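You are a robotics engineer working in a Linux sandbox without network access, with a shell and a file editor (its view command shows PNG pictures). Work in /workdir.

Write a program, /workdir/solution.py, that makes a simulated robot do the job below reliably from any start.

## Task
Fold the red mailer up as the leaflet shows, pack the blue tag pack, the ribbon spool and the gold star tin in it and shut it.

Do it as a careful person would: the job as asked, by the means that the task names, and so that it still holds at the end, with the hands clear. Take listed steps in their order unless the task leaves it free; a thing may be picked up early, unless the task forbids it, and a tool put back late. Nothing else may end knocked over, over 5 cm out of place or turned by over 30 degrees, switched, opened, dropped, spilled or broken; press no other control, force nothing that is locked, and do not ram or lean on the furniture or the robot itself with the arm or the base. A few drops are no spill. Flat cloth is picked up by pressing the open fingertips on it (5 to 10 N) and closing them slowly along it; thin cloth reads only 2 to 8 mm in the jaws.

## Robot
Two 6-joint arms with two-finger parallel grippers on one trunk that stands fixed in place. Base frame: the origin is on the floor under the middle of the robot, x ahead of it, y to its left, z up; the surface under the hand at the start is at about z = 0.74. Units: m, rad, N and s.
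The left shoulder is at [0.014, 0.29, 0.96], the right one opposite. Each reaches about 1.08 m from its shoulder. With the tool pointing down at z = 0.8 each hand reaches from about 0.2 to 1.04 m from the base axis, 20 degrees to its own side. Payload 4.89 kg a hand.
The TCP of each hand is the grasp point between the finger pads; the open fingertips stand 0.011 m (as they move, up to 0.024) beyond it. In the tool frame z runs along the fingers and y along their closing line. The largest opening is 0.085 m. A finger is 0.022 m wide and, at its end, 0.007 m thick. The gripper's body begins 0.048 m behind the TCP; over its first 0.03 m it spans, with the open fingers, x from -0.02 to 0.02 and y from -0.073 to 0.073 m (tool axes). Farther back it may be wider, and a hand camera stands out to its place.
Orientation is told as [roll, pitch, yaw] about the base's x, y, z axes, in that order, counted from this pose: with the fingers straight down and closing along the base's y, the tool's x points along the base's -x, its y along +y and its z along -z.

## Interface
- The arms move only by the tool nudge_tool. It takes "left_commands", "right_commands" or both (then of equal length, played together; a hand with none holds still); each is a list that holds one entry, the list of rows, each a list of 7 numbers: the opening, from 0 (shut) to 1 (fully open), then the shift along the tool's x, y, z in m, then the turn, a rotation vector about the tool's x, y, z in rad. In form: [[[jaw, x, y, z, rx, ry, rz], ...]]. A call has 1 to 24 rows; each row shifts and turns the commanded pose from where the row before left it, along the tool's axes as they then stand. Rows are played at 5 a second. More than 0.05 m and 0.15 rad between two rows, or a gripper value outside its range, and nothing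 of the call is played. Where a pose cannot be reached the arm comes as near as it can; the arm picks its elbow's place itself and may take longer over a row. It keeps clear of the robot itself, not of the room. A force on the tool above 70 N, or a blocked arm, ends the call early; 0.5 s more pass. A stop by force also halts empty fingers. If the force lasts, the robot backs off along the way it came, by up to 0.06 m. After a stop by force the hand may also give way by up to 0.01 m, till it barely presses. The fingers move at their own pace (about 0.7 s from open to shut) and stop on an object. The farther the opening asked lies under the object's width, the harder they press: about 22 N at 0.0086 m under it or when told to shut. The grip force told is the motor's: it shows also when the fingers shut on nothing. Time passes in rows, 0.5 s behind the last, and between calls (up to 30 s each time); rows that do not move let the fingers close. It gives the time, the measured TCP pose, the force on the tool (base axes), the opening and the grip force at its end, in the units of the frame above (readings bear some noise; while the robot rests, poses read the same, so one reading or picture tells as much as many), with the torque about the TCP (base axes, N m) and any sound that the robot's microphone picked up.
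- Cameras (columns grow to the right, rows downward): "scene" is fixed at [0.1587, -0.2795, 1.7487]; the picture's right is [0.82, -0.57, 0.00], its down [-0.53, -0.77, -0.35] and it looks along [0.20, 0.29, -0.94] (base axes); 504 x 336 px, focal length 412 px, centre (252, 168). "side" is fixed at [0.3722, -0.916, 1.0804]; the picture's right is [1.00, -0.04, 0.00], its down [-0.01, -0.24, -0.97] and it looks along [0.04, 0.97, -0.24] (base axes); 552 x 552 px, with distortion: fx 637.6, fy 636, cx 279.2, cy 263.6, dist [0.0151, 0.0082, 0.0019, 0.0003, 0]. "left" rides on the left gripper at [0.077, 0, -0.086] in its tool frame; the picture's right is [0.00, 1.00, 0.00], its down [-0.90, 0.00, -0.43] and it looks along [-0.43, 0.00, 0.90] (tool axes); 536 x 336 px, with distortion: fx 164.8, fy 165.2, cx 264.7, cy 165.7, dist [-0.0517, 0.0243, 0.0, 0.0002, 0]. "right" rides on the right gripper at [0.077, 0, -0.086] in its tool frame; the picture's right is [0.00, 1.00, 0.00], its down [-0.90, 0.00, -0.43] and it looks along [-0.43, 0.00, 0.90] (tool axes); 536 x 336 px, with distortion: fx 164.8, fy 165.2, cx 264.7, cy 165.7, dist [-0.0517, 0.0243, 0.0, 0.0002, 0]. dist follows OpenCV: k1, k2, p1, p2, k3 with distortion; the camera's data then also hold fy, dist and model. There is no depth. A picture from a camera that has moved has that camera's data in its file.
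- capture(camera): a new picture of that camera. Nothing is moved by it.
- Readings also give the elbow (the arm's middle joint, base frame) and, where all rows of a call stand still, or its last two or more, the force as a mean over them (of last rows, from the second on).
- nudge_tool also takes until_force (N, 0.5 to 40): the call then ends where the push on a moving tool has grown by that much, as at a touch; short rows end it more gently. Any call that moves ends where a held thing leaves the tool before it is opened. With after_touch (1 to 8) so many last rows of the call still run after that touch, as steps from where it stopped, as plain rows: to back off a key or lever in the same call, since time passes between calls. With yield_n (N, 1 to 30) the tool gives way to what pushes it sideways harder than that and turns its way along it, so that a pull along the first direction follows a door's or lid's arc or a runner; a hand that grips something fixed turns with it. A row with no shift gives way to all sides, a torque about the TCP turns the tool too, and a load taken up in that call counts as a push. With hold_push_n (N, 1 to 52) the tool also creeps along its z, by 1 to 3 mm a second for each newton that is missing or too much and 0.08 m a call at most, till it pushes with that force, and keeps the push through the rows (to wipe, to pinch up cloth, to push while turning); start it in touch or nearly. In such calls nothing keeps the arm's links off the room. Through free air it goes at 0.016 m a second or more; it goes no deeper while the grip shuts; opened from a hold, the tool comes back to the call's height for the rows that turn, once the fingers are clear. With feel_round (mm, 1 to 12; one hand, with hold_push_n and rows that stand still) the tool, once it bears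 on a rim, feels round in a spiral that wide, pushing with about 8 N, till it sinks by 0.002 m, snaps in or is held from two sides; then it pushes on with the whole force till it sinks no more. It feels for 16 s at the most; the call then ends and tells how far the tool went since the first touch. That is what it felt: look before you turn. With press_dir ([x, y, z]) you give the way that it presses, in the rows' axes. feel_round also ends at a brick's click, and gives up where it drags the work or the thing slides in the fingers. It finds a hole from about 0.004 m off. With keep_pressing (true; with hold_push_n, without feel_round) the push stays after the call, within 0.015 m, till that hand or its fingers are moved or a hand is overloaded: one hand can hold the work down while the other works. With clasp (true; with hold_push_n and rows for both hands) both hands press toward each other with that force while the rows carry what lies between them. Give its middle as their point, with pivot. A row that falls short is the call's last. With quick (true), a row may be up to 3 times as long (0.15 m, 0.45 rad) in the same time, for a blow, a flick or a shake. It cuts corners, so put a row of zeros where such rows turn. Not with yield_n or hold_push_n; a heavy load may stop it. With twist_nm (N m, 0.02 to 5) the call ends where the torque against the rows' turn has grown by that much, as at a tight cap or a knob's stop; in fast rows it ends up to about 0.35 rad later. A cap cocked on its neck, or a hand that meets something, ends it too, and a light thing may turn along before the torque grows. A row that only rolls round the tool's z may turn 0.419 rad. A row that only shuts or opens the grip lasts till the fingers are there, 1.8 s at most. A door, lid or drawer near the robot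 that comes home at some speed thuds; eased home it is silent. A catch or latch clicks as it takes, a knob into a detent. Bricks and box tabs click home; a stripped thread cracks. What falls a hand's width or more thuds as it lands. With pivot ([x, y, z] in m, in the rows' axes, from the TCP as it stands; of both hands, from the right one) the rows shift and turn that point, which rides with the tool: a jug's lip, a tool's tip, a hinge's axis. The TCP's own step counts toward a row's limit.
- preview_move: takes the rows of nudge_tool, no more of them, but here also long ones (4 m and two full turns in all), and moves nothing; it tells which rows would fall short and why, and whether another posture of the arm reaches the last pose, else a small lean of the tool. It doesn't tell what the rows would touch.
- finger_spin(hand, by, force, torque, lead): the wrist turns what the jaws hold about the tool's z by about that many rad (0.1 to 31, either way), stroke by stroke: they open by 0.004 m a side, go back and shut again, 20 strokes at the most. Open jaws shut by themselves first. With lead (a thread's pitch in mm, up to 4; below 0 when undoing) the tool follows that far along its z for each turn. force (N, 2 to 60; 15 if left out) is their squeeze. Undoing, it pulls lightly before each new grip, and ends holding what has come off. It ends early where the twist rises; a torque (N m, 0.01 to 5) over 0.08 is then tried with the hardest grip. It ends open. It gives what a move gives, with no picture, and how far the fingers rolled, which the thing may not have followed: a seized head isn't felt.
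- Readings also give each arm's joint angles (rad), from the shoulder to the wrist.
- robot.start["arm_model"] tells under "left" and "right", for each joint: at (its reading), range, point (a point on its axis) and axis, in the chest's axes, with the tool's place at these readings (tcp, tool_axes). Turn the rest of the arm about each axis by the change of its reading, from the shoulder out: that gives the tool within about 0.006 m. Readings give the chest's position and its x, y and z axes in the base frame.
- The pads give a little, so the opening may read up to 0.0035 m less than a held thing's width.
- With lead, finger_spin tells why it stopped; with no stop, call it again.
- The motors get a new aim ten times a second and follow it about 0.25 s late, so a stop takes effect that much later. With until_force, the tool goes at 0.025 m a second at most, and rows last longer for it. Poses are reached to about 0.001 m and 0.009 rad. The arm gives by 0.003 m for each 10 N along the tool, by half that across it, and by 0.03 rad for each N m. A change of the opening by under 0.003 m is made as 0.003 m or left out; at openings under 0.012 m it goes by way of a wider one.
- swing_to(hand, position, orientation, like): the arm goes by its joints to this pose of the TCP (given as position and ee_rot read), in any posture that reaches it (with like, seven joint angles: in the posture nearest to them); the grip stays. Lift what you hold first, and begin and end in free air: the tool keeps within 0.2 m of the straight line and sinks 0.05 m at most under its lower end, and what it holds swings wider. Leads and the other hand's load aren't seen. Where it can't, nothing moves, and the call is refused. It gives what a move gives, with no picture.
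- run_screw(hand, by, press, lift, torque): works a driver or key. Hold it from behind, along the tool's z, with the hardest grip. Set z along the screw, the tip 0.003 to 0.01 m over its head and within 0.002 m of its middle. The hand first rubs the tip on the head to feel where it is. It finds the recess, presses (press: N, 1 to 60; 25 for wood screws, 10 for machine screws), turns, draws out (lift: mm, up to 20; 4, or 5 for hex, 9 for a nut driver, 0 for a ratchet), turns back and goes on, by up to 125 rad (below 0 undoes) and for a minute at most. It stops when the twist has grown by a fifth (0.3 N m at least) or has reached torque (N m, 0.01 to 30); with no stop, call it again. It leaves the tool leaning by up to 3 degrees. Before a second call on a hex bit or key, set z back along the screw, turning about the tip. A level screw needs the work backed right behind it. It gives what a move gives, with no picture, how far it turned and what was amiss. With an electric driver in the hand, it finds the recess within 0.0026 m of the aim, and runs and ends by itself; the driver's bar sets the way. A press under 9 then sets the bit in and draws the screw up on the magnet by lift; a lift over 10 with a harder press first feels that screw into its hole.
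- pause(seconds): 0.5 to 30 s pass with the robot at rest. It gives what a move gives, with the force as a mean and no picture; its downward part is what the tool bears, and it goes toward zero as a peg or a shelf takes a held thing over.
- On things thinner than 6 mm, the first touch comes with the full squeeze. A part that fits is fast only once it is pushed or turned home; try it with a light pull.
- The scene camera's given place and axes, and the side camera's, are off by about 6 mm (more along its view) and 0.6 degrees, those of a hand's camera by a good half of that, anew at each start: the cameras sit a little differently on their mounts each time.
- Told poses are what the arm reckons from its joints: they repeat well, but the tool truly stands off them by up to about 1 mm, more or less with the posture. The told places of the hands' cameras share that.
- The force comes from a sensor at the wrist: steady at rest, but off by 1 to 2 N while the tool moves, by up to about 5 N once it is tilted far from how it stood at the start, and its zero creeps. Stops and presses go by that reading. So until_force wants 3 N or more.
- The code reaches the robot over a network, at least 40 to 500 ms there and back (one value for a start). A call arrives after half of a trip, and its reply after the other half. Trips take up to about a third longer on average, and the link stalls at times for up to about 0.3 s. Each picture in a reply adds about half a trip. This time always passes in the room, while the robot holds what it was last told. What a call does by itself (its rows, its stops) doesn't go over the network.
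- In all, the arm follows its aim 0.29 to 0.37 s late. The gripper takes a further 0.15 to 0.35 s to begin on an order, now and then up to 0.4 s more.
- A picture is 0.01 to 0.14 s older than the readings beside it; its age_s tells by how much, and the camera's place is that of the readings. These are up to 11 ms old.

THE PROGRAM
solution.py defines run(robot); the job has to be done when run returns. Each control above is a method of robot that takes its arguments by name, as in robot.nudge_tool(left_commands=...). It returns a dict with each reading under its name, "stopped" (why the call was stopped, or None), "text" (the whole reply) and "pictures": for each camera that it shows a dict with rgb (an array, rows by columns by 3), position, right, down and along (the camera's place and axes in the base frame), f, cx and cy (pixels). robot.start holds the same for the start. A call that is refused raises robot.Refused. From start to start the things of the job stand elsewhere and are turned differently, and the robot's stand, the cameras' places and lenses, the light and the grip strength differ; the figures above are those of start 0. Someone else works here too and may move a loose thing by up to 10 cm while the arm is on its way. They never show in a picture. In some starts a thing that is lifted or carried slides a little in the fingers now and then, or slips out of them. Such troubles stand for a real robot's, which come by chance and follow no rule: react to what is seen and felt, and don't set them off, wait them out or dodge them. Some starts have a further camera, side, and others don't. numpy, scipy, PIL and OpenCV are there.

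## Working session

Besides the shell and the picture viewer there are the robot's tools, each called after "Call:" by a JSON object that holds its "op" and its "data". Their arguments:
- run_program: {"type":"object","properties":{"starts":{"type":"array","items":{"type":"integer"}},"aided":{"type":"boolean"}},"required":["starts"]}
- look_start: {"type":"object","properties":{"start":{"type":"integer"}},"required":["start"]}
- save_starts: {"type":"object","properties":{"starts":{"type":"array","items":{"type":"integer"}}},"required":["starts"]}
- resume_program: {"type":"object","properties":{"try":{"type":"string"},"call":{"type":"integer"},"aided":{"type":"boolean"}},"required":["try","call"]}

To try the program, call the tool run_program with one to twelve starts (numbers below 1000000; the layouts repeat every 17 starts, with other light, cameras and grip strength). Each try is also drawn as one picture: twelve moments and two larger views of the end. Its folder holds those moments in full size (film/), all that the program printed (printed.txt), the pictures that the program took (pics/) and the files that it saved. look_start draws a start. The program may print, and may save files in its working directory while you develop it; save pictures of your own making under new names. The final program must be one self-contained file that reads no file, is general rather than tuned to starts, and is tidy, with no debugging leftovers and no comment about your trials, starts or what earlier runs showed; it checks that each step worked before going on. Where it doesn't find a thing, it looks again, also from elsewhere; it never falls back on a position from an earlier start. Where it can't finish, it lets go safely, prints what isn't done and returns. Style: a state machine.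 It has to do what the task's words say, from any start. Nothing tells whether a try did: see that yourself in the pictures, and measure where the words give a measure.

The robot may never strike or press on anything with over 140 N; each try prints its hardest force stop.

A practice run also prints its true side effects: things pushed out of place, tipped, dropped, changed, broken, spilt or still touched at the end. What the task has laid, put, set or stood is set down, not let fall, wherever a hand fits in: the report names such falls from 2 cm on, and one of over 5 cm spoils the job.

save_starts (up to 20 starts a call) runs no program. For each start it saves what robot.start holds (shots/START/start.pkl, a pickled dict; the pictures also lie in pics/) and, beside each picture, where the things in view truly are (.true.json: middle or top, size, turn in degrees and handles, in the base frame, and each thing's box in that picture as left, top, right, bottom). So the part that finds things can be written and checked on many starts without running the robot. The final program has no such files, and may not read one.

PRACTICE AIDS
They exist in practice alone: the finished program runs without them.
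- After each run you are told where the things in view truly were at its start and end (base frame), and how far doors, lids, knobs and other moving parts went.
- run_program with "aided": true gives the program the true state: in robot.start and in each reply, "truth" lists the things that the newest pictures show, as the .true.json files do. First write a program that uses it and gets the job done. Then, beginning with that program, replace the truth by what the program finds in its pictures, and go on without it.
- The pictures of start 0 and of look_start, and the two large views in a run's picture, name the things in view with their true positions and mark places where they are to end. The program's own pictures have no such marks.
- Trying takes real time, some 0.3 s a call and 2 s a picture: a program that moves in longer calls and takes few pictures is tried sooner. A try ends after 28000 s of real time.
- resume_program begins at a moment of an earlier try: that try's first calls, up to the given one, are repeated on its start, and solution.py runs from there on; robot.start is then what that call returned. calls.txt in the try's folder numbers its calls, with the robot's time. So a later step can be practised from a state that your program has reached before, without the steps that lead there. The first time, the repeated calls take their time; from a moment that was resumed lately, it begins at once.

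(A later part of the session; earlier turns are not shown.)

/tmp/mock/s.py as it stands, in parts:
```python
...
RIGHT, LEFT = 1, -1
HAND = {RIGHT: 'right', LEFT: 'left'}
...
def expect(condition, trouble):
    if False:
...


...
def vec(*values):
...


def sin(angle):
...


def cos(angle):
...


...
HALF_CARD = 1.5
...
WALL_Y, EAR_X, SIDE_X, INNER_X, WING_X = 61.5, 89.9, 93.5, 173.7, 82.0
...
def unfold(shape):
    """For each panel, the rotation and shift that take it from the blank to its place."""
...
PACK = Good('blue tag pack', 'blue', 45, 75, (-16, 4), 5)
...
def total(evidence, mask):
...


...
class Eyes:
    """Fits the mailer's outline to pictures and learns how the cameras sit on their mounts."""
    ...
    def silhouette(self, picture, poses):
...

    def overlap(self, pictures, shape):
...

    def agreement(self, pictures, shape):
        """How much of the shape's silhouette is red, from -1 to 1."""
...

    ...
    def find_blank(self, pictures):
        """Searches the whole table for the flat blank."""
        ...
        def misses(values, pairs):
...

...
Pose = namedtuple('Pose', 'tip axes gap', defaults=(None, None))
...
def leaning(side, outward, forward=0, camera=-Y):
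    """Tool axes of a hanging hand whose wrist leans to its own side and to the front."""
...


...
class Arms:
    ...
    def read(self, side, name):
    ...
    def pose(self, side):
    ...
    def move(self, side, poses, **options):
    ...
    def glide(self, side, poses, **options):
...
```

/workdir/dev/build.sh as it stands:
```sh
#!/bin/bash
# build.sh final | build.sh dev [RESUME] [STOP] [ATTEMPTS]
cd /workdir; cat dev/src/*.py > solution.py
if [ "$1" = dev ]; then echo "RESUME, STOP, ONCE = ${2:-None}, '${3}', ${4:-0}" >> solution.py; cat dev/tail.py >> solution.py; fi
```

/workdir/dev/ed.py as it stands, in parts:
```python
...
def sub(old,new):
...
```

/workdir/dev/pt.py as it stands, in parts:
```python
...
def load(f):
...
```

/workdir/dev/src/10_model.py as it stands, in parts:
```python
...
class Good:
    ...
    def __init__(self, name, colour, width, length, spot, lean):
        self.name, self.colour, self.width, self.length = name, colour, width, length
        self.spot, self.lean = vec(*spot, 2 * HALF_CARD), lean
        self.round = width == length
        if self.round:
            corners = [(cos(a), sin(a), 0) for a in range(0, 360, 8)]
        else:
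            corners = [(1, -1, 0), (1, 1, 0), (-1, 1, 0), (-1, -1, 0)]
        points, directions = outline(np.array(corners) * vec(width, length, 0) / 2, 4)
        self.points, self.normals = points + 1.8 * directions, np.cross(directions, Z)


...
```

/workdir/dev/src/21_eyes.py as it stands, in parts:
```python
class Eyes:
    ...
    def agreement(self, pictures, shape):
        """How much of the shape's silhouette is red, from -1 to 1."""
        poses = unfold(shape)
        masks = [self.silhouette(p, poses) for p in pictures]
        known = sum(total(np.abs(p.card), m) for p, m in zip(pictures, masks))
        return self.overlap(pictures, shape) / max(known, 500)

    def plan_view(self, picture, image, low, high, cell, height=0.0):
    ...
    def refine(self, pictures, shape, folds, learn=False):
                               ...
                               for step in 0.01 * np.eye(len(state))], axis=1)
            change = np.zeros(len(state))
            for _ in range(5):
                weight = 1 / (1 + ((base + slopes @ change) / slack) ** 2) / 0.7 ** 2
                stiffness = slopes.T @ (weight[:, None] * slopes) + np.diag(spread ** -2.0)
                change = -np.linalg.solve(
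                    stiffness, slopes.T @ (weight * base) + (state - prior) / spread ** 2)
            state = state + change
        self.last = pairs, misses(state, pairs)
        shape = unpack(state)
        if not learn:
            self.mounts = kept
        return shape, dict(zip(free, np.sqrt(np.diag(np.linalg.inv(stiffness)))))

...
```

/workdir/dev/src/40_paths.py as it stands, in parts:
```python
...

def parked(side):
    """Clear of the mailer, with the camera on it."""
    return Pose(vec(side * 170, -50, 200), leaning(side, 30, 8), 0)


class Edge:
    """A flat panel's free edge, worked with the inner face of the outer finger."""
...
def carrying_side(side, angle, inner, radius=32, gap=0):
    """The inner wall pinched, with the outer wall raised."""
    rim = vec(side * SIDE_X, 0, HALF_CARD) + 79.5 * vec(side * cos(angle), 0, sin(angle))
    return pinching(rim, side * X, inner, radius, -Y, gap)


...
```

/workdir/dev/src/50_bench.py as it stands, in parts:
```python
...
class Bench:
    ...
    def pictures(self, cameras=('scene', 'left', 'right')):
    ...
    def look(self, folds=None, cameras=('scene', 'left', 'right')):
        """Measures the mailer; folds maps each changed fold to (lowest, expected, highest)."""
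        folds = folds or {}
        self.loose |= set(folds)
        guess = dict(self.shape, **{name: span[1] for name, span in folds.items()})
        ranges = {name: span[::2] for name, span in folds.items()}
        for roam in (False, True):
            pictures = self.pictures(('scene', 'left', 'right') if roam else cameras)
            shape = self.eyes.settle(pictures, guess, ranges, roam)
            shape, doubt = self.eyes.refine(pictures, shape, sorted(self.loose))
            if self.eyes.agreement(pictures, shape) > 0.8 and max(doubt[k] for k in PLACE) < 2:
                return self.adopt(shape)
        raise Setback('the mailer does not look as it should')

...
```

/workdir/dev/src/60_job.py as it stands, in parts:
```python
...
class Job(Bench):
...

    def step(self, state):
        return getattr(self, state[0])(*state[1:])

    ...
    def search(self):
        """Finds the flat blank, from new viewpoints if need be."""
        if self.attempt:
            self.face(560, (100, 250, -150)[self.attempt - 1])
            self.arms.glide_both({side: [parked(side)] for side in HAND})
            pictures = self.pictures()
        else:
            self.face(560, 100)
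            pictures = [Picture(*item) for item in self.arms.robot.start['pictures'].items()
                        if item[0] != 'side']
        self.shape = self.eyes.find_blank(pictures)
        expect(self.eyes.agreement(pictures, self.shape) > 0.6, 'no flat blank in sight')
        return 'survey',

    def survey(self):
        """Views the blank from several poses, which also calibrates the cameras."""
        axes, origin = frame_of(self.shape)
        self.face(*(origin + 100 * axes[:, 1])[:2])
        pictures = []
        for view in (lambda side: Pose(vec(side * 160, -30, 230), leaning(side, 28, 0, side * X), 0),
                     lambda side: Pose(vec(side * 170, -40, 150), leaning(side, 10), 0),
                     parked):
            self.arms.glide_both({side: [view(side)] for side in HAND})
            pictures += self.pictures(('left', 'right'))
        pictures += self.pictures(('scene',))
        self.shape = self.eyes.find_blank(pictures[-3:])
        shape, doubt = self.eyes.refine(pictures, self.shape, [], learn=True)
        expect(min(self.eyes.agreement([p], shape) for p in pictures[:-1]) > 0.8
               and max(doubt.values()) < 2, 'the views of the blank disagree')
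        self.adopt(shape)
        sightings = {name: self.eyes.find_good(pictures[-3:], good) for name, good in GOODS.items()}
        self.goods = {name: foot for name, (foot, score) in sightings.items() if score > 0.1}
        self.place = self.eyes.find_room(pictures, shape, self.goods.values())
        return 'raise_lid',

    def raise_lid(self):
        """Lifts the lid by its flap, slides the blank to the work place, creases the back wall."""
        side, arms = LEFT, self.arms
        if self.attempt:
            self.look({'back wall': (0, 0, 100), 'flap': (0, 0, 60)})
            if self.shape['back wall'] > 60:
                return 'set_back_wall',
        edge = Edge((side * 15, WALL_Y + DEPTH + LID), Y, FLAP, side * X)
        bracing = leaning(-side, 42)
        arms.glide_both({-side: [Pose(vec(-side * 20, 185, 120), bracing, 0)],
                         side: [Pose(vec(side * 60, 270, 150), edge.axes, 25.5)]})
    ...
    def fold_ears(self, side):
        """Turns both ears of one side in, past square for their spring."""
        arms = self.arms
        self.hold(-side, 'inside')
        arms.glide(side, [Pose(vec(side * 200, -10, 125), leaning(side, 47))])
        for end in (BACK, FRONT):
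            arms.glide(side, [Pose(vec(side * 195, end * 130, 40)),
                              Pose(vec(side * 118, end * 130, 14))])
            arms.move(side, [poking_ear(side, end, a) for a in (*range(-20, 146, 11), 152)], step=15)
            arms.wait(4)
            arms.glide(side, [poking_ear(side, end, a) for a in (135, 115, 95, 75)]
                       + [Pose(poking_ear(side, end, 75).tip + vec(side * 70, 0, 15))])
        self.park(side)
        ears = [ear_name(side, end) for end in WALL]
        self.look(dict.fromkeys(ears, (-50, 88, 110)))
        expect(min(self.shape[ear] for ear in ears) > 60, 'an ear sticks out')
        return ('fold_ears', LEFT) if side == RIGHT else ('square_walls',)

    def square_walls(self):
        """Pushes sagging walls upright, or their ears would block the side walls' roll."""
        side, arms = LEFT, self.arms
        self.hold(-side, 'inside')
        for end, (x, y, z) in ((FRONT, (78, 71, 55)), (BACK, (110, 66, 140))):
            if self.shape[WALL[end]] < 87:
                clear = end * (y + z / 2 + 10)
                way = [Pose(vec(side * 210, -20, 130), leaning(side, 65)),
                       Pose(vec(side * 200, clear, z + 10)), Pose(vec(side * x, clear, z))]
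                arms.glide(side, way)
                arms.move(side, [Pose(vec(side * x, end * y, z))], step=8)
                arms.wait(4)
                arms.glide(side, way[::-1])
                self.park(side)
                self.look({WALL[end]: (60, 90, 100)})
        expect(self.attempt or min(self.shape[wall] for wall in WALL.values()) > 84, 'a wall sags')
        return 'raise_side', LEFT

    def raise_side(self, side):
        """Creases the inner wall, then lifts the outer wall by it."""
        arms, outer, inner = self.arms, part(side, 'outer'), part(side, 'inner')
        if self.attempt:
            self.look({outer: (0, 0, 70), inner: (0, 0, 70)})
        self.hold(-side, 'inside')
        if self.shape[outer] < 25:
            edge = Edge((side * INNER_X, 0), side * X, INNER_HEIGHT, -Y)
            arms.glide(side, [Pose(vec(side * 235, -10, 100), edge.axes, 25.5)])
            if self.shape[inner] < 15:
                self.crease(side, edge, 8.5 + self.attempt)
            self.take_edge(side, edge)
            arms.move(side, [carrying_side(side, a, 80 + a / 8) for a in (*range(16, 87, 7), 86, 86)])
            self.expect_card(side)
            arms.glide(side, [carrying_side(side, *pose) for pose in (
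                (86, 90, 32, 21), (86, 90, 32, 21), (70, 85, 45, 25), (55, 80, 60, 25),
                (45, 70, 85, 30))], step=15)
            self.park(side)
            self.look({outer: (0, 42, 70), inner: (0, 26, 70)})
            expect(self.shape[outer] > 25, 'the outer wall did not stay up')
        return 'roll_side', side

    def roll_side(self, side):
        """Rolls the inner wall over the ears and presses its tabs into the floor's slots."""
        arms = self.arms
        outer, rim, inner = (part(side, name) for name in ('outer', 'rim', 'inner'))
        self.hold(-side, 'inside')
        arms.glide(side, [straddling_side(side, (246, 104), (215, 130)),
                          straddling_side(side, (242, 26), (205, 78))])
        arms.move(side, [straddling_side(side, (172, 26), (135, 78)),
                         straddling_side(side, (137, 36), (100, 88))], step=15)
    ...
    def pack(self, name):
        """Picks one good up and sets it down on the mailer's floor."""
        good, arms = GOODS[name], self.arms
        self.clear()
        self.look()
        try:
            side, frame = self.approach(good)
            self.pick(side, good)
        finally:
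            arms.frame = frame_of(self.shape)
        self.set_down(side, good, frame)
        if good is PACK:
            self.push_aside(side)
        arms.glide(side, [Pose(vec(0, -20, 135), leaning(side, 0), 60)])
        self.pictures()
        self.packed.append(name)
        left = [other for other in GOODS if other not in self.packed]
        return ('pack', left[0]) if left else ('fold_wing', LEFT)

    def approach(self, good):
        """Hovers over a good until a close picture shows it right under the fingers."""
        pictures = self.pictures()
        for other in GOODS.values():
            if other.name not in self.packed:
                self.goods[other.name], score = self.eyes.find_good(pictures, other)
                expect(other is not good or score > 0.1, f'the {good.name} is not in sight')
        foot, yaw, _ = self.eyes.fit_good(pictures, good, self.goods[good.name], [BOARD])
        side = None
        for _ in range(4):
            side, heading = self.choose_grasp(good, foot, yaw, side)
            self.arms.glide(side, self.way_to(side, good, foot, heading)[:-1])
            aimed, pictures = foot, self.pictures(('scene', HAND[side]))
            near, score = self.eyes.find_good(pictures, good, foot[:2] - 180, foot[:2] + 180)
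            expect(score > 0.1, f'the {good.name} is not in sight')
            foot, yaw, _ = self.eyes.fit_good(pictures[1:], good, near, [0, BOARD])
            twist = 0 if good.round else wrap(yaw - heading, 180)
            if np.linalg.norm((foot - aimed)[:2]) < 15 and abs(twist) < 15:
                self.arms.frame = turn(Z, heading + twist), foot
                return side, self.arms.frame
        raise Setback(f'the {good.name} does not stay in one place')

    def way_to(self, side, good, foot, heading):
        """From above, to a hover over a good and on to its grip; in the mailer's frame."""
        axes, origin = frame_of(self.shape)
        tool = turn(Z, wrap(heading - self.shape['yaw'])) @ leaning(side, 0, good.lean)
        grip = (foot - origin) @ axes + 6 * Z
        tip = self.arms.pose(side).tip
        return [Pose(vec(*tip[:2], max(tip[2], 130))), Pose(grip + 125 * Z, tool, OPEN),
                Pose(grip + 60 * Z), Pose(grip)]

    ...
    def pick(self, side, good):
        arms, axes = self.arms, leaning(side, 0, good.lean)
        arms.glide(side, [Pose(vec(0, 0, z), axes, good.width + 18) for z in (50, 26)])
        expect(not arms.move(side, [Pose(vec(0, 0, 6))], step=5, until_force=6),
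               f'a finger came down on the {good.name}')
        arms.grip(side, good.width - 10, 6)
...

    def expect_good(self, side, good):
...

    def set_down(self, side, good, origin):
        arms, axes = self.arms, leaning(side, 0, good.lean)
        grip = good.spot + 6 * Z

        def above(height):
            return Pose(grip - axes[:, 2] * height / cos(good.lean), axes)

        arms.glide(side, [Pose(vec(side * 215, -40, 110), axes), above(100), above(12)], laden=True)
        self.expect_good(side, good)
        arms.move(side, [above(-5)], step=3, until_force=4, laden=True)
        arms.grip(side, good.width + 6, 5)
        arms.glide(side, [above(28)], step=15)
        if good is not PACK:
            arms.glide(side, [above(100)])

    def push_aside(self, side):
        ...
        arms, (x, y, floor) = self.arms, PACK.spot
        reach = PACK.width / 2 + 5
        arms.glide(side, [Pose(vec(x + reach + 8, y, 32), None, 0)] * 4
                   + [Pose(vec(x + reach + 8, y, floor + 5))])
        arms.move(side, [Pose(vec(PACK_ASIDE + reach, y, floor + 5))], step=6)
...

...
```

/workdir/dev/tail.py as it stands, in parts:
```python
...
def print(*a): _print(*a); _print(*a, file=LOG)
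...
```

View /workdir/tmp/a.png

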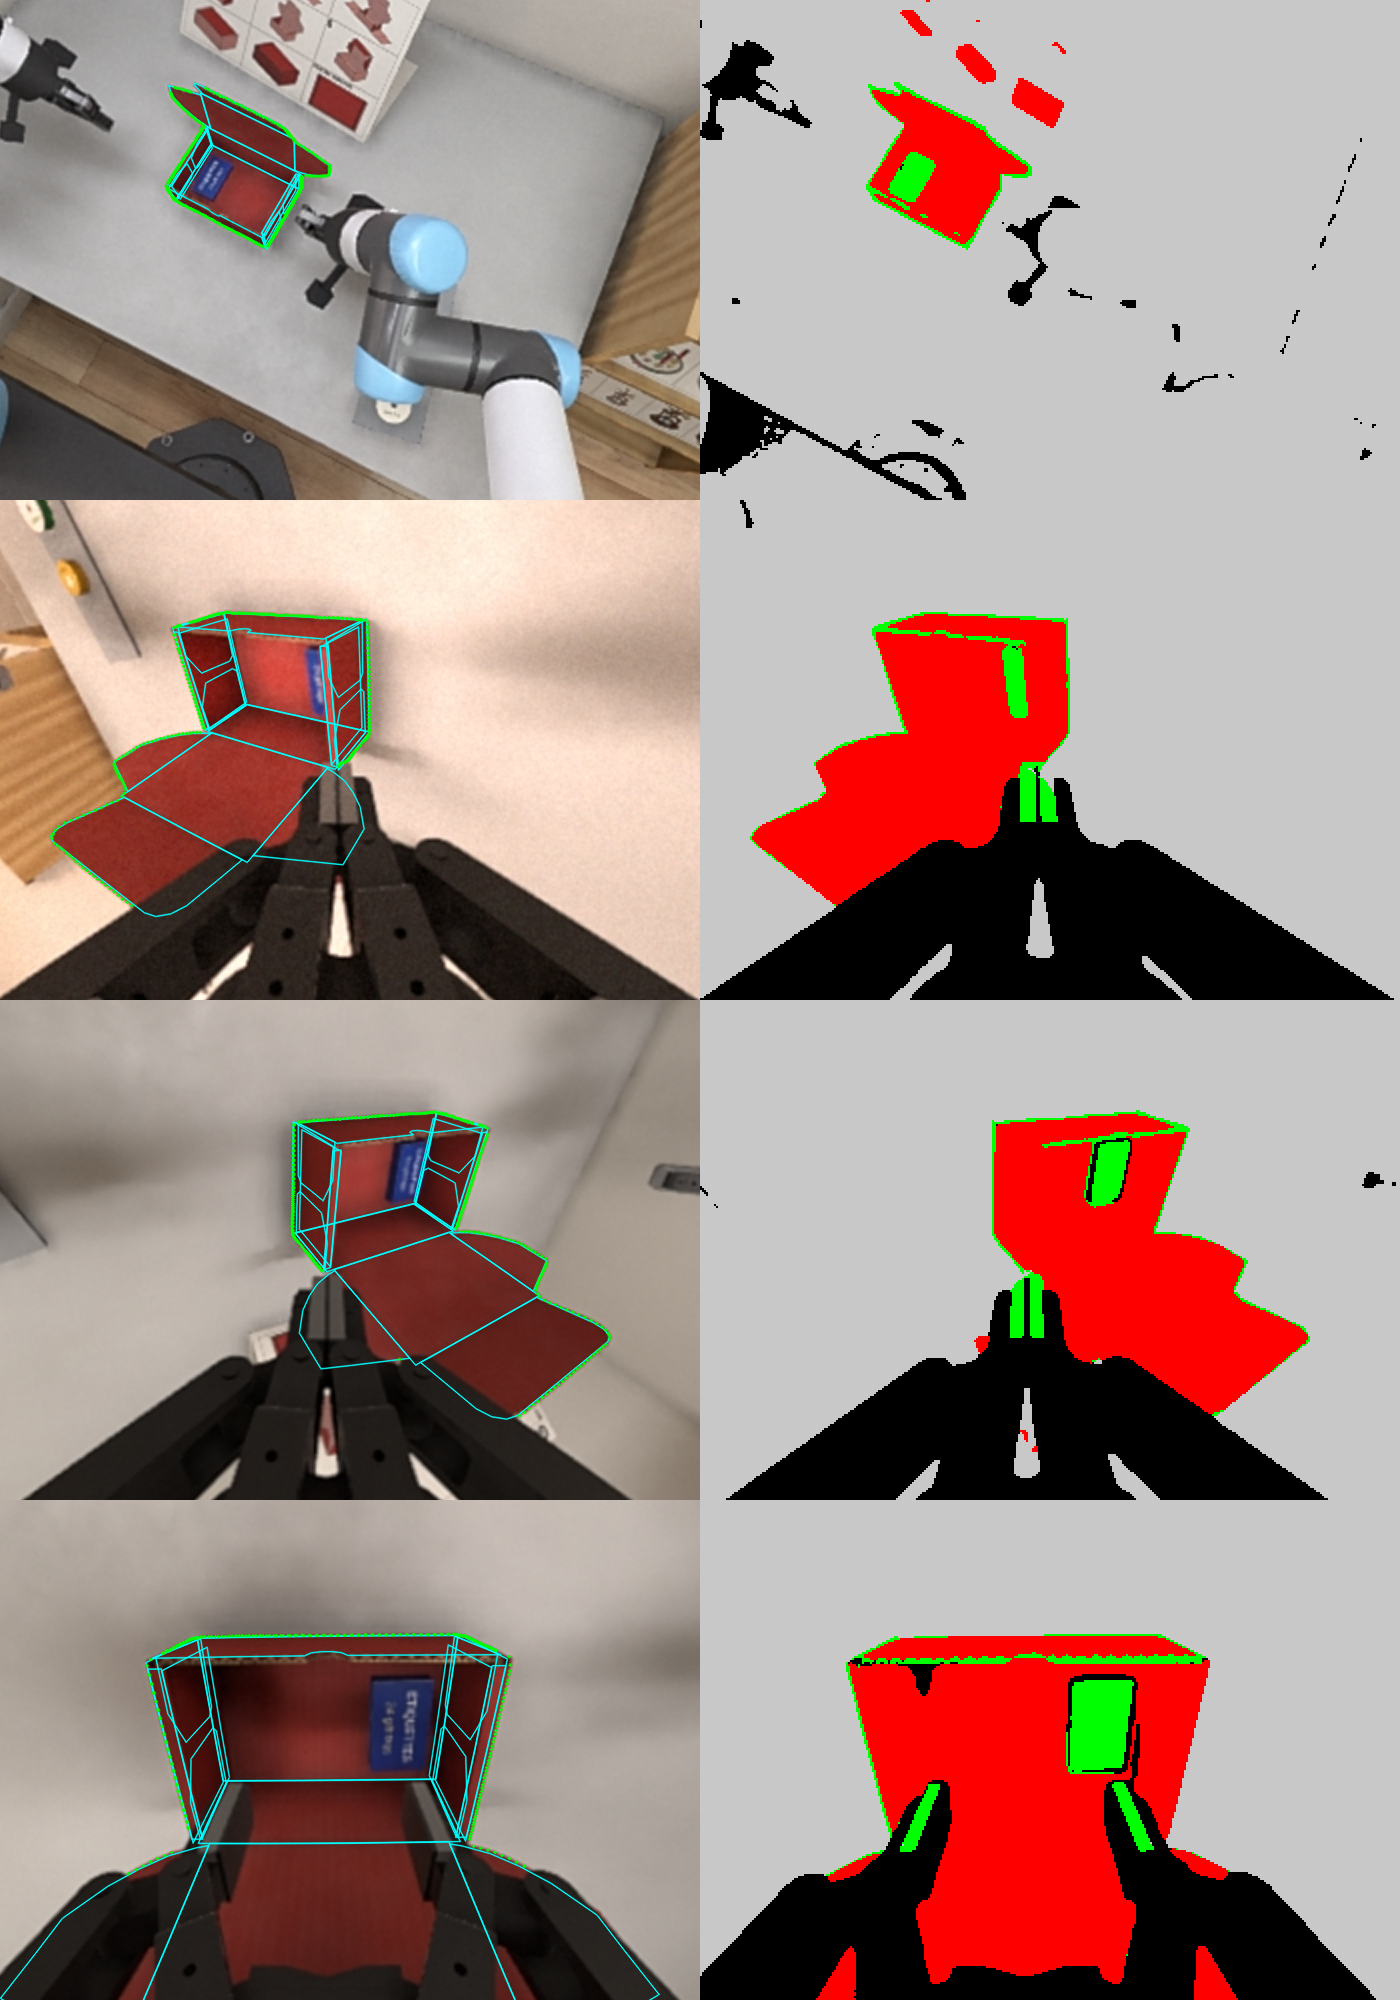

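```bash
cd /workdir && cat > tmp/t.py <<'E'
exec(open('/workdir/dev/pt.py').read())
def agree(self,pictures,shape,a=3,b=15):
    poses=unfold(shape); votes=[]
    for p in pictures:
        m=self.silhouette(p,poses).astype(np.float32)
        votes.append(((cv2.blur(m,(a,a))-cv2.blur(m,(b,b)))*p.card).ravel())
    votes=np.concatenate(votes)
    return votes.sum()/max(np.abs(votes).sum(),100)
import os
for run in ('040_start9','040_start2','041_start9'):
    pics=sorted(glob.glob(f'runs/{run}/pics/*.png'))
    groups=[]
    for f in pics:
        n=int(os.path.basename(f)[:3])
        if groups and n==groups[-1][-1][0]+1: groups[-1].append((n,f))
        else: groups.append([(n,f)])
    sts=sorted(glob.glob(f'runs/{run}/state_*.pkl'),key=lambda f:int(f.split('_')[-1][:-4]))
    for sf in sts:
        state,d,a,mounts,tr=pickle.load(open(sf,'rb'))
        if d['shape'] is None: continue
        e=Eyes(); e.mounts=mounts; shape=d['shape']
        best=max(((agree(e,[load(f) for n,f in g[-3:]],shape),g) for g in groups if len(g)>=3),key=lambda t:t[0])
        ps=[load(f) for n,f in best[1][-3:]]
        print(run,state,best[1][0][0],'%.2f'%best[0],[round(agree(e,[p],shape),2) for p in ps],'off5 %.2f off10 %.2f off20 %.2f'%tuple(agree(e,ps,dict(shape,x=shape['x']+k)) for k in (5,10,20)))
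for n in range(17):
    ps=[load(f) for f in glob.glob(f'shots/{n}/pics/*.png') if 'side' not in f]
    e=Eyes(); s=e.find_blank(ps); print(n,'%.2f %.2f'%(agree(e,ps,s),e.agreement(ps,s)),end=' | ')
E
python3 tmp/t.py
```

```text
040_start9 ('survey',) 9 0.69 [np.float32(0.74), np.float32(0.64), np.float32(0.68)] off5 0.68 off10 0.46 off20 0.22
040_start9 ('raise_lid',) 14 0.83 [np.float32(0.81), np.float32(0.83), np.float32(0.85)] off5 0.56 off10 0.37 off20 0.19
040_start9 ('set_back_wall',) 48 0.82 [np.float32(0.71), np.float32(0.84), np.float32(0.85)] off5 0.56 off10 0.37 off20 0.20
040_start9 ('set_front_wall',) 62 0.80 [np.float32(0.66), np.float32(0.82), np.float32(0.84)] off5 0.57 off10 0.35 off20 0.17
040_start9 ('fold_ears', 1) 87 0.72 [np.float32(0.58), np.float32(0.74), np.float32(0.79)] off5 0.42 off10 0.23 off20 0.07
040_start2 ('survey',) 9 0.56 [np.float32(0.63), np.float32(0.47), np.float32(0.59)] off5 0.53 off10 0.46 off20 0.29
040_start2 ('raise_lid',) 14 0.87 [np.float32(0.86), np.float32(0.84), np.float32(0.92)] off5 0.55 off10 0.35 off20 0.18
040_start2 ('set_back_wall',) 49 0.79 [np.float32(0.78), np.float32(0.77), np.float32(0.8)] off5 0.58 off10 0.39 off20 0.21
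040_start2 ('set_front_wall',) 63 0.78 [np.float32(0.74), np.float32(0.8), np.float32(0.78)] off5 0.59 off10 0.36 off20 0.15
040_start2 ('fold_ears', 1) 89 0.76 [np.float32(0.67), np.float32(0.79), np.float32(0.78)] off5 0.48 off10 0.27 off20 0.08
041_start9 ('fold_ears', 1) 115 0.45 [np.float32(0.36), np.float32(0.35), np.float32(0.69)] off5 0.29 off10 0.16 off20 0.04
041_start9 ('fold_ears', -1) 115 0.71 [np.float32(0.51), np.float32(0.72), np.float32(0.83)] off5 0.39 off10 0.21 off20 0.06
041_start9 ('square_walls',) 138 0.71 [np.float32(0.47), np.float32(0.79), np.float32(0.78)] off5 0.36 off10 0.21 off20 0.08
041_start9 ('raise_side', -1) 156 0.69 [np.float32(0.46), np.float32(0.77), np.float32(0.74)] off5 0.34 off10 0.20 off20 0.04
041_start9 ('roll_side', -1) 170 0.69 [np.float32(0.53), np.float32(0.7), np.float32(0.77)] off5 0.34 off10 0.20 off20 0.05
041_start9 ('raise_side', 1) 192 0.67 [np.float32(0.43), np.float32(0.78), np.float32(0.73)] off5 0.32 off10 0.20 off20 0.06
041_start9 ('roll_side', 1) 214 0.65 [np.float32(0.68), np.float32(0.61), np.float32(0.7)] off5 0.50 off10 0.34 off20 0.18
041_start9 ('pack', 'blue tag pack') 237 0.79 [np.float32(0.74), np.float32(0.79), np.float32(0.83)] off5 0.77 off10 0.54 off20 0.28
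041_start9 ('pack', 'ribbon spool') 237 0.80 [np.float32(0.73), np.float32(0.82), np.float32(0.82)] off5 0.75 off10 0.52 off20 0.27
0 0.70 0.91 | 1 0.77 0.91 | 2 0.58 0.87 | 3 0.66 0.90 | 4 0.82 0.92 | 5 0.71 0.91 | 6 0.62 0.88 | 7 0.67 0.88 | 8 0.73 0.88 | 9 0.77 0.90 | 10 0.74 0.92 | 11 0.74 0.90 | 12 0.69 0.91 | 13 0.67 0.91 | 14 0.69 0.85 | 15 0.60 0.89 | 16 0.55 0.83 | 
```

```bash
cd /workdir && sed -i 's/a=3,b=15/a=7,b=23/; s/round(agree(e,\[p\],shape),2)/round(float(agree(e,[p],shape)),2)/' tmp/t.py && python3 tmp/t.py
```

```text
040_start9 ('survey',) 9 0.84 [0.88, 0.79, 0.84] off5 0.84 off10 0.68 off20 0.38
040_start9 ('raise_lid',) 14 0.92 [0.91, 0.93, 0.91] off5 0.72 off10 0.55 off20 0.31
040_start9 ('set_back_wall',) 48 0.89 [0.79, 0.92, 0.9] off5 0.71 off10 0.54 off20 0.32
040_start9 ('set_front_wall',) 62 0.89 [0.79, 0.91, 0.91] off5 0.72 off10 0.53 off20 0.28
040_start9 ('fold_ears', 1) 87 0.81 [0.67, 0.83, 0.88] off5 0.59 off10 0.38 off20 0.15
040_start2 ('survey',) 9 0.74 [0.77, 0.67, 0.79] off5 0.70 off10 0.61 off20 0.44
040_start2 ('raise_lid',) 14 0.94 [0.93, 0.92, 0.96] off5 0.72 off10 0.52 off20 0.29
040_start2 ('set_back_wall',) 49 0.88 [0.85, 0.89, 0.89] off5 0.71 off10 0.56 off20 0.33
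040_start2 ('set_front_wall',) 63 0.87 [0.84, 0.9, 0.87] off5 0.72 off10 0.54 off20 0.27
040_start2 ('fold_ears', 1) 89 0.85 [0.72, 0.89, 0.88] off5 0.60 off10 0.41 off20 0.17
041_start9 ('fold_ears', 1) 115 0.57 [0.49, 0.48, 0.78] off5 0.42 off10 0.26 off20 0.09
041_start9 ('fold_ears', -1) 115 0.80 [0.61, 0.82, 0.89] off5 0.52 off10 0.32 off20 0.12
041_start9 ('square_walls',) 138 0.78 [0.55, 0.86, 0.85] off5 0.47 off10 0.32 off20 0.15
041_start9 ('raise_side', -1) 156 0.77 [0.51, 0.86, 0.83] off5 0.44 off10 0.30 off20 0.13
041_start9 ('roll_side', -1) 170 0.77 [0.57, 0.8, 0.86] off5 0.43 off10 0.29 off20 0.13
041_start9 ('raise_side', 1) 192 0.75 [0.48, 0.85, 0.82] off5 0.39 off10 0.28 off20 0.14
041_start9 ('roll_side', 1) 214 0.79 [0.79, 0.78, 0.82] off5 0.62 off10 0.49 off20 0.32
041_start9 ('pack', 'blue tag pack') 237 0.88 [0.86, 0.88, 0.88] off5 0.86 off10 0.74 off20 0.45
041_start9 ('pack', 'ribbon spool') 237 0.88 [0.86, 0.88, 0.88] off5 0.85 off10 0.72 off20 0.44
0 0.85 0.91 | 1 0.89 0.91 | 2 0.76 0.87 | 3 0.83 0.90 | 4 0.93 0.92 | 5 0.85 0.91 | 6 0.78 0.88 | 7 0.82 0.88 | 8 0.85 0.88 | 9 0.89 0.90 | 10 0.87 0.92 | 11 0.86 0.90 | 12 0.84 0.91 | 13 0.83 0.91 | 14 0.84 0.85 | 15 0.76 0.89 | 16 0.74 0.83 | 
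```

```bash
cd /workdir && head -82 runs/041_start9/log.txt | cut -c1-200; grep -n "B=" runs/040_start9/log.txt | cut -c1-200 | tail -12
```

```text
fold ears right
=== ('fold_ears', 1) after call 70
#71 unpin:820 t140 l(1.5,17.7,25.3) >> F=92 B=80 tk=16 Rbe=-32 Rfe=-39 Lbe=-32 Lfe=-39 x=603 y=155 yaw=-91 pack(363,-22,16) spool(396,-199,16) tin(380,-110,16)
#72 unpin:822 t142 l(-149.9,-15.3,139.3) 
#73 park:801 t143 l(-169.7,-49.4,199.8) 
#74 hold:843 t147 l(-46.5,-8.3,40.5) 
#75 pin:806 t148 l(-46.0,-8.8,7.5) 
#76 pin:807 t150 l(-46.1,-8.8,4.5) F(-0,-7,28) >> F=90
   saw x=603(-0.4) y=154(-0.7) yaw=-91(+0.2) B=81(+0.6) tk=15(-1.1) F=90(+0.4) Lbe=-32(-0.1) Lfe=-39(-0.2) Rbe=-33(-0.7) Rfe=-40(-0.8) agree 0.95
#79 fold_ears:1106 t152 r(199.6,-10.8,124.2) F(-2,-0,0) 
#80 fold_ears:1108 t156 r(118.7,130.4,13.6) 
#81 fold_ears:1110 t160 r(58.8,32.5,16.9) >> B=83 Rbe=150
#82 fold_ears:1111 t165 l(-45.1,-7.2,4.5) F(-0,-7,31) r(58.9,32.4,17.0) 
#83 fold_ears:1112 t168 r(177.0,23.5,30.0) >> Rbe=86
#84 fold_ears:1108 t171 r(117.9,-130.5,14.3) F(-2,0,0) 
#85 fold_ears:1110 t175 r(59.8,-31.8,17.0) >> F=85 Rfe=152
#86 fold_ears:1111 t180 l(-45.0,-6.7,4.5) F(-0,-7,31) r(59.7,-31.8,17.0) 
#87 fold_ears:1112 t182 r(178.5,-23.0,29.8) >> Rfe=88
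#88 park:801 t184 r(170.4,-50.0,200.3) 
   saw x=603(-1.1) y=154(-0.9) yaw=-91(+0.1) B=83(+0.3) tk=17(+0.8) F=84(+0.1) Lbe=-32(-0.0) Lfe=-39(+0.4) Rbe=99(+12.5) Rfe=93(+5.0) agree 0.92
fold ears left
=== ('fold_ears', -1) after call 91
#92 unpin:820 t186 l(-44.9,-7.4,24.8) 
#93 park:801 t190 l(-169.5,-50.4,199.6) 
#94 hold:843 t194 r(46.9,-6.8,38.9) 
#95 pin:806 t195 r(46.1,-8.5,8.2) 
#96 pin:807 t197 r(45.9,-8.4,5.2) F(4,-8,30) 
   saw x=603(-1.2) y=155(-0.5) yaw=-91(+0.1) B=83(+0.1) tk=17(+0.5) F=84(-0.3) Lbe=-33(-1.5) Lfe=-39(+0.4) Rbe=101(+15.0) Rfe=88(+0.5) agree 0.95
#99 fold_ears:1106 t199 l(-200.1,-10.2,125.5) 
#100 fold_ears:1108 t202 l(-118.0,129.6,12.4) 
#101 fold_ears:1110 t207 l(-58.4,32.2,17.2) F(-3,1,-0) >> Lbe=150
#102 fold_ears:1111 t211 l(-58.5,32.1,17.2) F(-2,1,-0) r(46.1,-7.9,5.2) F(4,-7,30) 
#103 fold_ears:1112 t214 l(-177.7,23.4,29.9) >> Lbe=87
#104 fold_ears:1108 t217 l(-118.1,-129.3,15.1) F(-1,2,0) 
#105 fold_ears:1110 t222 l(-58.4,-32.6,15.5) F(-2,2,-0) >> Lfe=154
#106 fold_ears:1111 t226 l(-58.6,-32.4,16.0) F(-2,2,-0) r(46.0,-7.8,5.2) F(3,-5,29) 
#107 fold_ears:1112 t228 l(-177.5,-23.7,29.0) >> Lfe=89
#108 park:801 t230 l(-169.3,-49.4,200.3) 
   saw x=603(-0.7) y=155(-0.2) yaw=-91(+0.2) B=84(+0.1) tk=18(+1.5) F=84(-0.3) Lbe=92(+4.8) Lfe=91(+2.5) Rbe=101(+14.9) Rfe=88(+1.0) agree 0.90
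square walls
=== ('square_walls',) after call 111
#112 square_walls:1129 t234 l(-77.3,-109.1,54.8) F(-2,2,1) 
#113 square_walls:1130 t236 l(-78.3,-71.8,55.6) F(-4,-3,0) >> F=89 x=606
#114 square_walls:1131 t240 l(-78.4,-71.4,55.6) F(-4,-2,-0) r(46.6,-7.4,5.0) F(2,-2,29) 
#115 square_walls:1132 t243 l(-210.6,-20.8,129.5) 
#116 park:801 t245 l(-170.7,-49.5,200.8) 
   saw x=605(-0.8) y=155(-0.4) yaw=-92(+0.2) B=84(+0.3) tk=18(+1.2) F=87(-0.3) Lbe=92(+5.4) Lfe=91(+2.1) Rbe=100(+13.3) Rfe=85(-2.3) agree 0.90
#120 square_walls:1129 t249 l(-110.1,146.2,140.8) F(-2,3,-0) 
#121 square_walls:1130 t252 l(-109.9,65.8,139.3) F(-2,3,-0) >> B=92 lid=2 Lw=2
#122 square_walls:1131 t256 l(-109.8,65.8,139.3) F(-2,3,0) r(46.4,-8.5,5.0) F(3,-2,31) 
#123 square_walls:1132 t259 l(-209.9,-20.1,129.8) F(-2,3,-0) 
#124 park:801 t261 l(-170.1,-49.3,200.7) 
   saw x=605(-0.7) y=154(-0.6) yaw=-92(+0.2) B=93(+0.9) tk=18(+1.8) F=87(-0.2) Lbe=99(+11.9) Lfe=91(+2.0) Rbe=91(+4.7) Rfe=85(-2.5) agree 0.90
raise side left
=== ('raise_side', -1) after call 127
#128 raise_side:1146 t264 l(-235.5,-10.5,100.1) w25.9 
#129 crease:869 t265 l(-237.3,-0.7,7.9) w25.9 
#130 crease:870 t267 l(-238.4,0.6,2.5) F(-0,0,2) w25.9 TOUCH 
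#131 crease:878 t271 l(-198.9,0.0,59.6) F(-15,-4,15) w27.5 >> Lt=2 Li=52 y=153
#132 crease:881 t273 l(-231.5,-0.6,43.5) w25.9 >> Li=23
#133 push_up:891 t276 l(-162.4,0.5,52.0) F(-2,0,1) w43.2 >> Lo=8 Lt=13 Li=55
#134 take_edge:897 t278 l(-179.1,0.2,48.1) F(5,1,0) w2.9 >> Li=59 y=155
#135 raise_side:1150 t282 l(-99.1,0.9,115.5) F(-3,-3,9) w2.9 >> B=80 Lbe=88 Lo=86 Lt=-4 Li=10
#136 raise_side:1152 t286 l(-178.1,0.5,136.8) w30.4 >> Lo=41 Lt=1 Li=28
#137 park:801 t288 l(-169.9,-50.2,200.4) >> lid=-2 Lbe=87
   saw x=606(-0.2) y=154(-0.7) yaw=-92(+0.2) B=79(-0.5) tk=15(-1.4) F=87(-0.3) Lbe=90(+3.6) Lfe=91(+1.9) Li=30(+1.3) Lo=41(+0.3) Rbe=103(+16.3) Rfe=84(-3.7) agree 0.90
roll side left
=== ('roll_side', -1) after call 140
#141 roll_side:1165 t290 l(-223.2,0.2,51.7) F(-1,2,1) w63.7 
#142 roll_side:1167 t292 l(-119.0,0.7,62.0) F(-3,2,0) w63.7 >> Lbe=88 Lo=84
#143 roll_side:1169 t294 l(-79.2,0.2,85.3) F(-3,2,1) w60.8 >> Lbe=90 Lo=90 Lt=6 Li=41
#144 roll_side:1171 t297 l(-76.2,20.1,60.3) w42.2 >> Lt=12 Li=107
#145 roll_side:1173 t300 l(-85.1,20.4,33.3) F(7,-0,8) w19.5 >> Lt=42 Li=124
#146 roll_side:1176 t302 l(-87.8,20.4,23.4) F(2,-1,-1) w14.7 LEFT >> Lt=50
#147 roll_side:1176 t303 l(-89.0,20.0,22.3) F(5,2,3) w14.1 >> Lfe=90 Lt=52
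#148 roll_side:1179 t304 l(-89.3,20.2,17.2) F(3,-1,15) w13.4 >> B=82 Lt=55 Li=121
#149 roll_side:1181 t306 l(-90.5,20.0,17.0) F(-1,-4,12) w9.3 >> Lt=58
#150 roll_side:1182 t308 l(-90.5,20.1,16.6) F(-2,-4,44) w9.3 >> Lt=60 Li=120
#151 roll_side:1183 t311 l(-89.5,19.5,15.0) F(-0,-4,46) w16.6 >> Lt=70 Li=106
#152 roll_side:1181 t313 l(-90.7,19.8,14.6) F(-2,-9,42) w9.3 >> B=83 Lt=73
#153 roll_side:1182 t315 l(-90.6,20.1,14.1) F(-1,-2,44) w9.3 >> Lt=80 Li=101
#154 roll_side:1183 t318 l(-89.6,19.8,12.9) F(0,-4,45) w17.3 !heard: click, click >> Lt=90 Li=90
37:   saw x=591(-0.9) y=151(-0.5) yaw=-90(-0.2) B=67(+0.8) tk=18(-0.2) agree 0.92
42:#43 set_back_wall:1058 t76 l(-14.5,109.7,100.1) >> B=94
43:#44 set_back_wall:1059 t80 l(-14.0,16.4,34.3) F(-4,11,42) >> B=146 Rbe=-17 Lbe=-17
44:#45 set_back_wall:1060 t86 l(-14.1,9.3,20.5) F(-2,1,15) r(161.4,-0.6,3.2) F(0,-8,34) >> B=161 Rbe=-74 Lbe=-74
45:#46 set_back_wall:1061 t91 l(-213.9,-20.5,159.2) >> B=95 Rbe=-36
47:   saw x=591(-0.8) y=151(-0.6) yaw=-90(-0.1) B=96(+1.0) tk=18(+1.9) Lbe=-38(+36.5) Rbe=-37(-1.2) agree 0.92
53:#54 pin:806 t103 l(0.1,30.4,10.6) >> B=80 lid=0 Rbe=-34 Lbe=-32 x=599 y=154
55:   saw x=599(+0.1) y=153(-0.7) yaw=-92(+0.4) B=81(+0.3) tk=16(-0.3) Lbe=-38(-5.8) Rbe=-33(-0.5) agree 0.94
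66:   saw x=604(+0.8) y=153(-0.9) yaw=-91(+0.2) B=81(+0.5) tk=17(+0.7) F=92(-0.0) Lbe=-23(+9.3) Lfe=-39(-0.3) Rbe=-33(-0.5) Rfe=-40(-1.5) agree 0.88
75:   saw x=603(-0.4) y=155(-0.4) yaw=-91(+0.2) B=81(+0.4) tk=16(-0.5) F=93(+0.5) Lbe=-32(-0.1) Lfe=-39(-0.3) Rbe=-32(-0.2) Rfe=-3(+36.2) agree 0.96
77:#80 fold_ears:1105 t154 r(102.0,104.6,15.7) >> B=86 Rbe=-81
86:   saw x=604(-0.8) y=155(-0.3) yaw=-90(-0.2) B=86(-0.1) tk=16(-0.3) F=83(+0.4) Lbe=-32(+0.3) Lfe=-38(+0.4) Rbe=-40(-0.7) Rfe=96(+5.1) agree 0.92
```

```bash
cd /workdir && cat dev/ed.py && cat > tmp/e.py <<'E'
exec(open('/workdir/dev/ed.py').read())
sub('''        """How much of the shape's silhouette is red, from -1 to 1."""
        poses = unfold(shape)
        masks = [self.silhouette(p, poses) for p in pictures]
        known = sum(total(np.abs(p.card), m) for p, m in zip(pictures, masks))
        return self.overlap(pictures, shape) / max(known, 500)
''','''        """How well the card's red ends at the shape's outline, from -1 to 1."""
        poses, votes = unfold(shape), []
        for picture in pictures:
            mask = self.silhouette(picture, poses).astype(np.float32)
            votes += [((cv2.blur(mask, (7, 7)) - cv2.blur(mask, (23, 23))) * picture.card).ravel()]
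        votes = np.concatenate(votes)
        return votes.sum() / max(np.abs(votes).sum(), 100)
''')
sub("if self.eyes.agreement(pictures, shape) > 0.8 and","if self.eyes.agreement(pictures, shape) > 0.6 and")
sub("expect(self.eyes.agreement(pictures, self.shape) > 0.6,","expect(self.eyes.agreement(pictures, self.shape) > 0.5,")
sub("for p in pictures[:-1]) > 0.8","for p in pictures[:-1]) > 0.7")
sub("        self.last = pairs, misses(state, pairs)\n","")
# side walls
sub("return ('fold_ears', LEFT) if side == RIGHT else ('square_walls',)","return ('fold_ears', LEFT) if side == RIGHT else ('raise_side', LEFT)")
old=open('/workdir/dev/src/60_job.py').read()
i,j,k=old.index('    def square_walls'),old.index('    def raise_side'),old.index('    def roll_side')
sq=old[i:j].replace('def square_walls(self):','def square_walls(self, side):').replace('side, arms = LEFT, self.arms','arms = self.arms').replace("return 'raise_side', LEFT","return 'roll_side', side").replace('(110, 66, 140)','(110, 69, 140)').replace('< 87:','< 85.5:')
rs=old[j:k].replace("return 'roll_side', side","return 'square_walls', side").replace("Edge((side * INNER_X, 0)","Edge((side * INNER_X, SIDE_GRIP_Y)").replace("vec(side * 235, -10, 100)","vec(side * 235, -20, 100)")
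open('/workdir/dev/src/60_job.py','w').write(old[:i]+rs+sq+old[k:])
sub("    rim = vec(side * SIDE_X, 0, HALF_CARD) + 79.5","    rim = vec(side * SIDE_X, SIDE_GRIP_Y, HALF_CARD) + 79.5")
sub("def parked(side):","SIDE_GRIP_Y = -18.0\n\n\ndef parked(side):")
# packing
sub("        self.spot, self.lean = vec(*spot, 2 * HALF_CARD), lean\n","        self.spot, self.lean = vec(*spot, 2 * HALF_CARD), lean\n        self.grip = (3 + 11 * sin(lean)) * Z\n")
sub("grip = (foot - origin) @ axes + 6 * Z","grip = (foot - origin) @ axes + good.grip")
sub("[Pose(vec(0, 0, 6))], step=5","[Pose(good.grip)], step=5")
sub('''    def set_down(self, side, good, origin):
        arms, axes = self.arms, leaning(side, 0, good.lean)
        grip = good.spot + 6 * Z

        def above(height):
            return Pose(grip - axes[:, 2] * height / cos(good.lean), axes)

        arms.glide(side, [Pose(vec(side * 215, -40, 110), axes), above(100), above(12)], laden=True)
        self.expect_good(side, good)
        arms.move(side, [above(-5)], step=3, until_force=4, laden=True)
        arms.grip(side, good.width + 6, 5)
        arms.glide(side, [above(28)], step=15)
        if good is not PACK:
            arms.glide(side, [above(100)])
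''','''    def set_down(self, side, good):
        """Lowers a good till it touches the floor, further forward if it meets another good."""
        arms, axes = self.arms, leaning(side, 0, good.lean)

        def above(height, forward=0):
            return Pose(good.spot + good.grip - forward * Y - axes[:, 2] * height / cos(good.lean))

        arms.glide(side, [Pose(vec(side * 215, -40, 110), axes), above(100)], laden=True)
        self.pictures((HAND[side],))
        for forward in (0, 3, 6):
            arms.glide(side, [above(22, forward)], laden=True)
            self.expect_good(side, good)
            arms.move(side, [above(-5, forward)], step=4, until_force=4, laden=True)
            if arms.pose(side).tip[2] < above(12).tip[2]:
                break
        arms.grip(side, good.width + 6, 5)
        arms.glide(side, [above(28 if good is PACK else 100, forward)], step=20)
''')
sub("self.set_down(side, good, frame)","self.set_down(side, good)")
sub("side, frame = self.approach(good)","side = self.approach(good)")
sub("                return side, self.arms.frame","                return side")
sub("reach = PACK.width / 2 + 5","reach = PACK.width / 2 + 12")
sub("arms.glide(side, [Pose(vec(x + reach + 8, y, 32), None, 0)] * 4\n                   + [Pose(vec(x + reach + 8, y, floor + 5))])","arms.glide(side, [Pose(vec(x + reach + 6, y, 32), None, 0)] * 4\n                   + [Pose(vec(x + reach + 6, y, floor + 5))])")
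sub("    def step(self, state):\n        spy","    def step(self, state):\n        spy") if 0 else None
E
python3 tmp/e.py && dev/build.sh dev "(41,197,9)" '' 1 && python3 dev/smoke.py | tail -5
```

```text
import glob
def sub(old,new):
    hits=[f for f in glob.glob('/workdir/dev/src/*.py')+['/workdir/dev/tail.py'] if old in open(f).read()]
    assert len(hits)==1 and open(hits[0]).read().count(old)==1,(hits,old[:70])
    s=open(hits[0]).read(); open(hits[0],'w').write(s.replace(old,new))
fold wing right
bend flap
shut lid
inspect
The mailer is folded, packed and shut.
```

Call:
{"op": "resume_program", "data": {"try": "041_start9", "call": 197, "aided": true}}

```text
start 9: the program ran to its end; ended at 431 s after 36 calls; force stops 0; side effects: none; picture: runs/042_start9/film.png
truly, at the start (base frame, m): red mailer middle [0.441, 0.099, 0.741], turned -81.0 degrees; blue tag pack middle [0.577, -0.21, 0.756], turned -80.0 degrees; red mailer inside top [0.445, 0.1, 0.743], turned -81.0 degrees; ribbon spool middle [0.399, -0.24, 0.756], turned -80.0 degrees; gold star tin middle [0.488, -0.225, 0.756], turned -80.0 degrees; red mailer back wall middle [0.538, 0.115, 0.741], turned to -0.0 degrees (shut 90.0, open 0.0); red mailer left back ear middle [0.518, 0.231, 0.741], turned to 0.0 degrees (shut 90.0, open 0.0); red mailer lid middle [0.633, 0.131, 0.741], turned to -0.0 degrees (shut 90.0, open 0.0); red mailer left lid wing middle [0.616, 0.239, 0.741], turned to 0.0 degrees (shut 90.0, open 0.0); red mailer left outer wall middle [0.42, 0.227, 0.741], turned to 0.0 degrees (shut 90.0, open 0.0); red mailer right back ear middle [0.556, -0.001, 0.741], turned to 0.0 degrees (shut 90.0, open 0.0); red mailer right lid wing middle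 [0.651, 0.023, 0.741], turned to 0.0 degrees (shut 90.0, open 0.0); red mailer left wall top middle [0.414, 0.267, 0.741], turned to 0.0 degrees (shut 90.0, open 0.0); goods board middle [0.488, -0.225, 0.744], turned -80.0 degrees; red mailer tuck flap middle [0.725, 0.146, 0.741], turned to -0.0 degrees (shut 90.0, open 0.0); red mailer right outer wall middle [0.463, -0.029, 0.741], turned to 0.0 degrees (shut 90.0, open 0.0)
truly, at the end (base frame, m): red mailer middle [0.608, 0.156, 0.741], turned -92.0 degrees; blue tag pack middle [0.613, 0.201, 0.751], turned -2.0 degrees; red mailer inside top [0.612, 0.156, 0.743], turned -92.0 degrees; ribbon spool middle [0.399, -0.24, 0.756], turned -80.0 degrees; gold star tin middle [0.488, -0.225, 0.756], turned -80.0 degrees; red mailer right lid wing middle [0.669, 0.045, 0.875], turned to 0.1 degrees (shut 90.0, open 0.0); red mailer left lid wing middle [0.676, 0.263, 0.875], turned to 1.0 degrees (shut 90.0, open 0.0); red mailer left wall top middle [0.611, 0.246, 0.815], turned to 89.5 degrees (shut 90.0, open 0.0); red mailer right wall top middle [0.605, 0.066, 0.814], turned to 93.1 degrees (shut 90.0, open 0.0); red mailer left front ear middle [0.577, 0.247, 0.777], turned to 89.5 degrees (shut 90.0, open 0.0); red mailer right front ear middle [0.571, 0.067, 0.777], turned to 89.5 degrees (shut 90.0, open 0.0); red mailer right outer wall middle [0.605, 0.063, 0.778], turned to 89.6 degrees (shut 90.0, open 0.0); red mailer left outer wall middle [0.611, 0.25, 0.778], turned to 89.6 degrees (shut 90.0, open 0.0); red mailer tuck flap middle [0.666, 0.154, 0.966], turned to 16.3 degrees (shut 90.0, open 0.0); red mailer left inner wall middle [0.611, 0.242, 0.779], turned to 90.0 degrees (shut 90.0, open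 0.0); red mailer right inner wall middle [0.605, 0.07, 0.778], turned to 86.3 degrees (shut 90.0, open 0.0)
truly, parts that move: red mailer back wall turns from 90 (shut) to 0 (open) degrees: -0 at the start, -0 to 92.2 on the way, 89.2 at the end; red mailer left back ear turns from 90 (shut) to 0 (open) degrees: 0 at the start, -32 to 150.2 on the way, 89.5 at the end; red mailer lid turns from 90 (shut) to 0 (open) degrees: -0 at the start, -1.5 to 2.2 on the way, -1.1 at the end; red mailer left lid wing turns from 90 (shut) to 0 (open) degrees: 0 at the start, 0 to 2.3 on the way, 1 at the end; red mailer left outer wall turns from 90 (shut) to 0 (open) degrees: 0 at the start, 0 to 90.4 on the way, 89.6 at the end; red mailer right back ear turns from 90 (shut) to 0 (open) degrees: 0 at the start, -32 to 149.8 on the way, 89.5 at the end; red mailer right lid wing turns from 90 (shut) to 0 (open) degrees: 0 at the start, 0 to 0.1 on the way, 0.1 at the end; red mailer left wall top turns from 90 (shut) to 0 (open) degrees: 0 at the start, -4.1 to 90.4 on the way, 89.5 at the end
pack blue tag pack
pack ribbon spool
  setback: the ribbon spool is not in sight
Not done: "pack ribbon spool" and the steps after it.
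```

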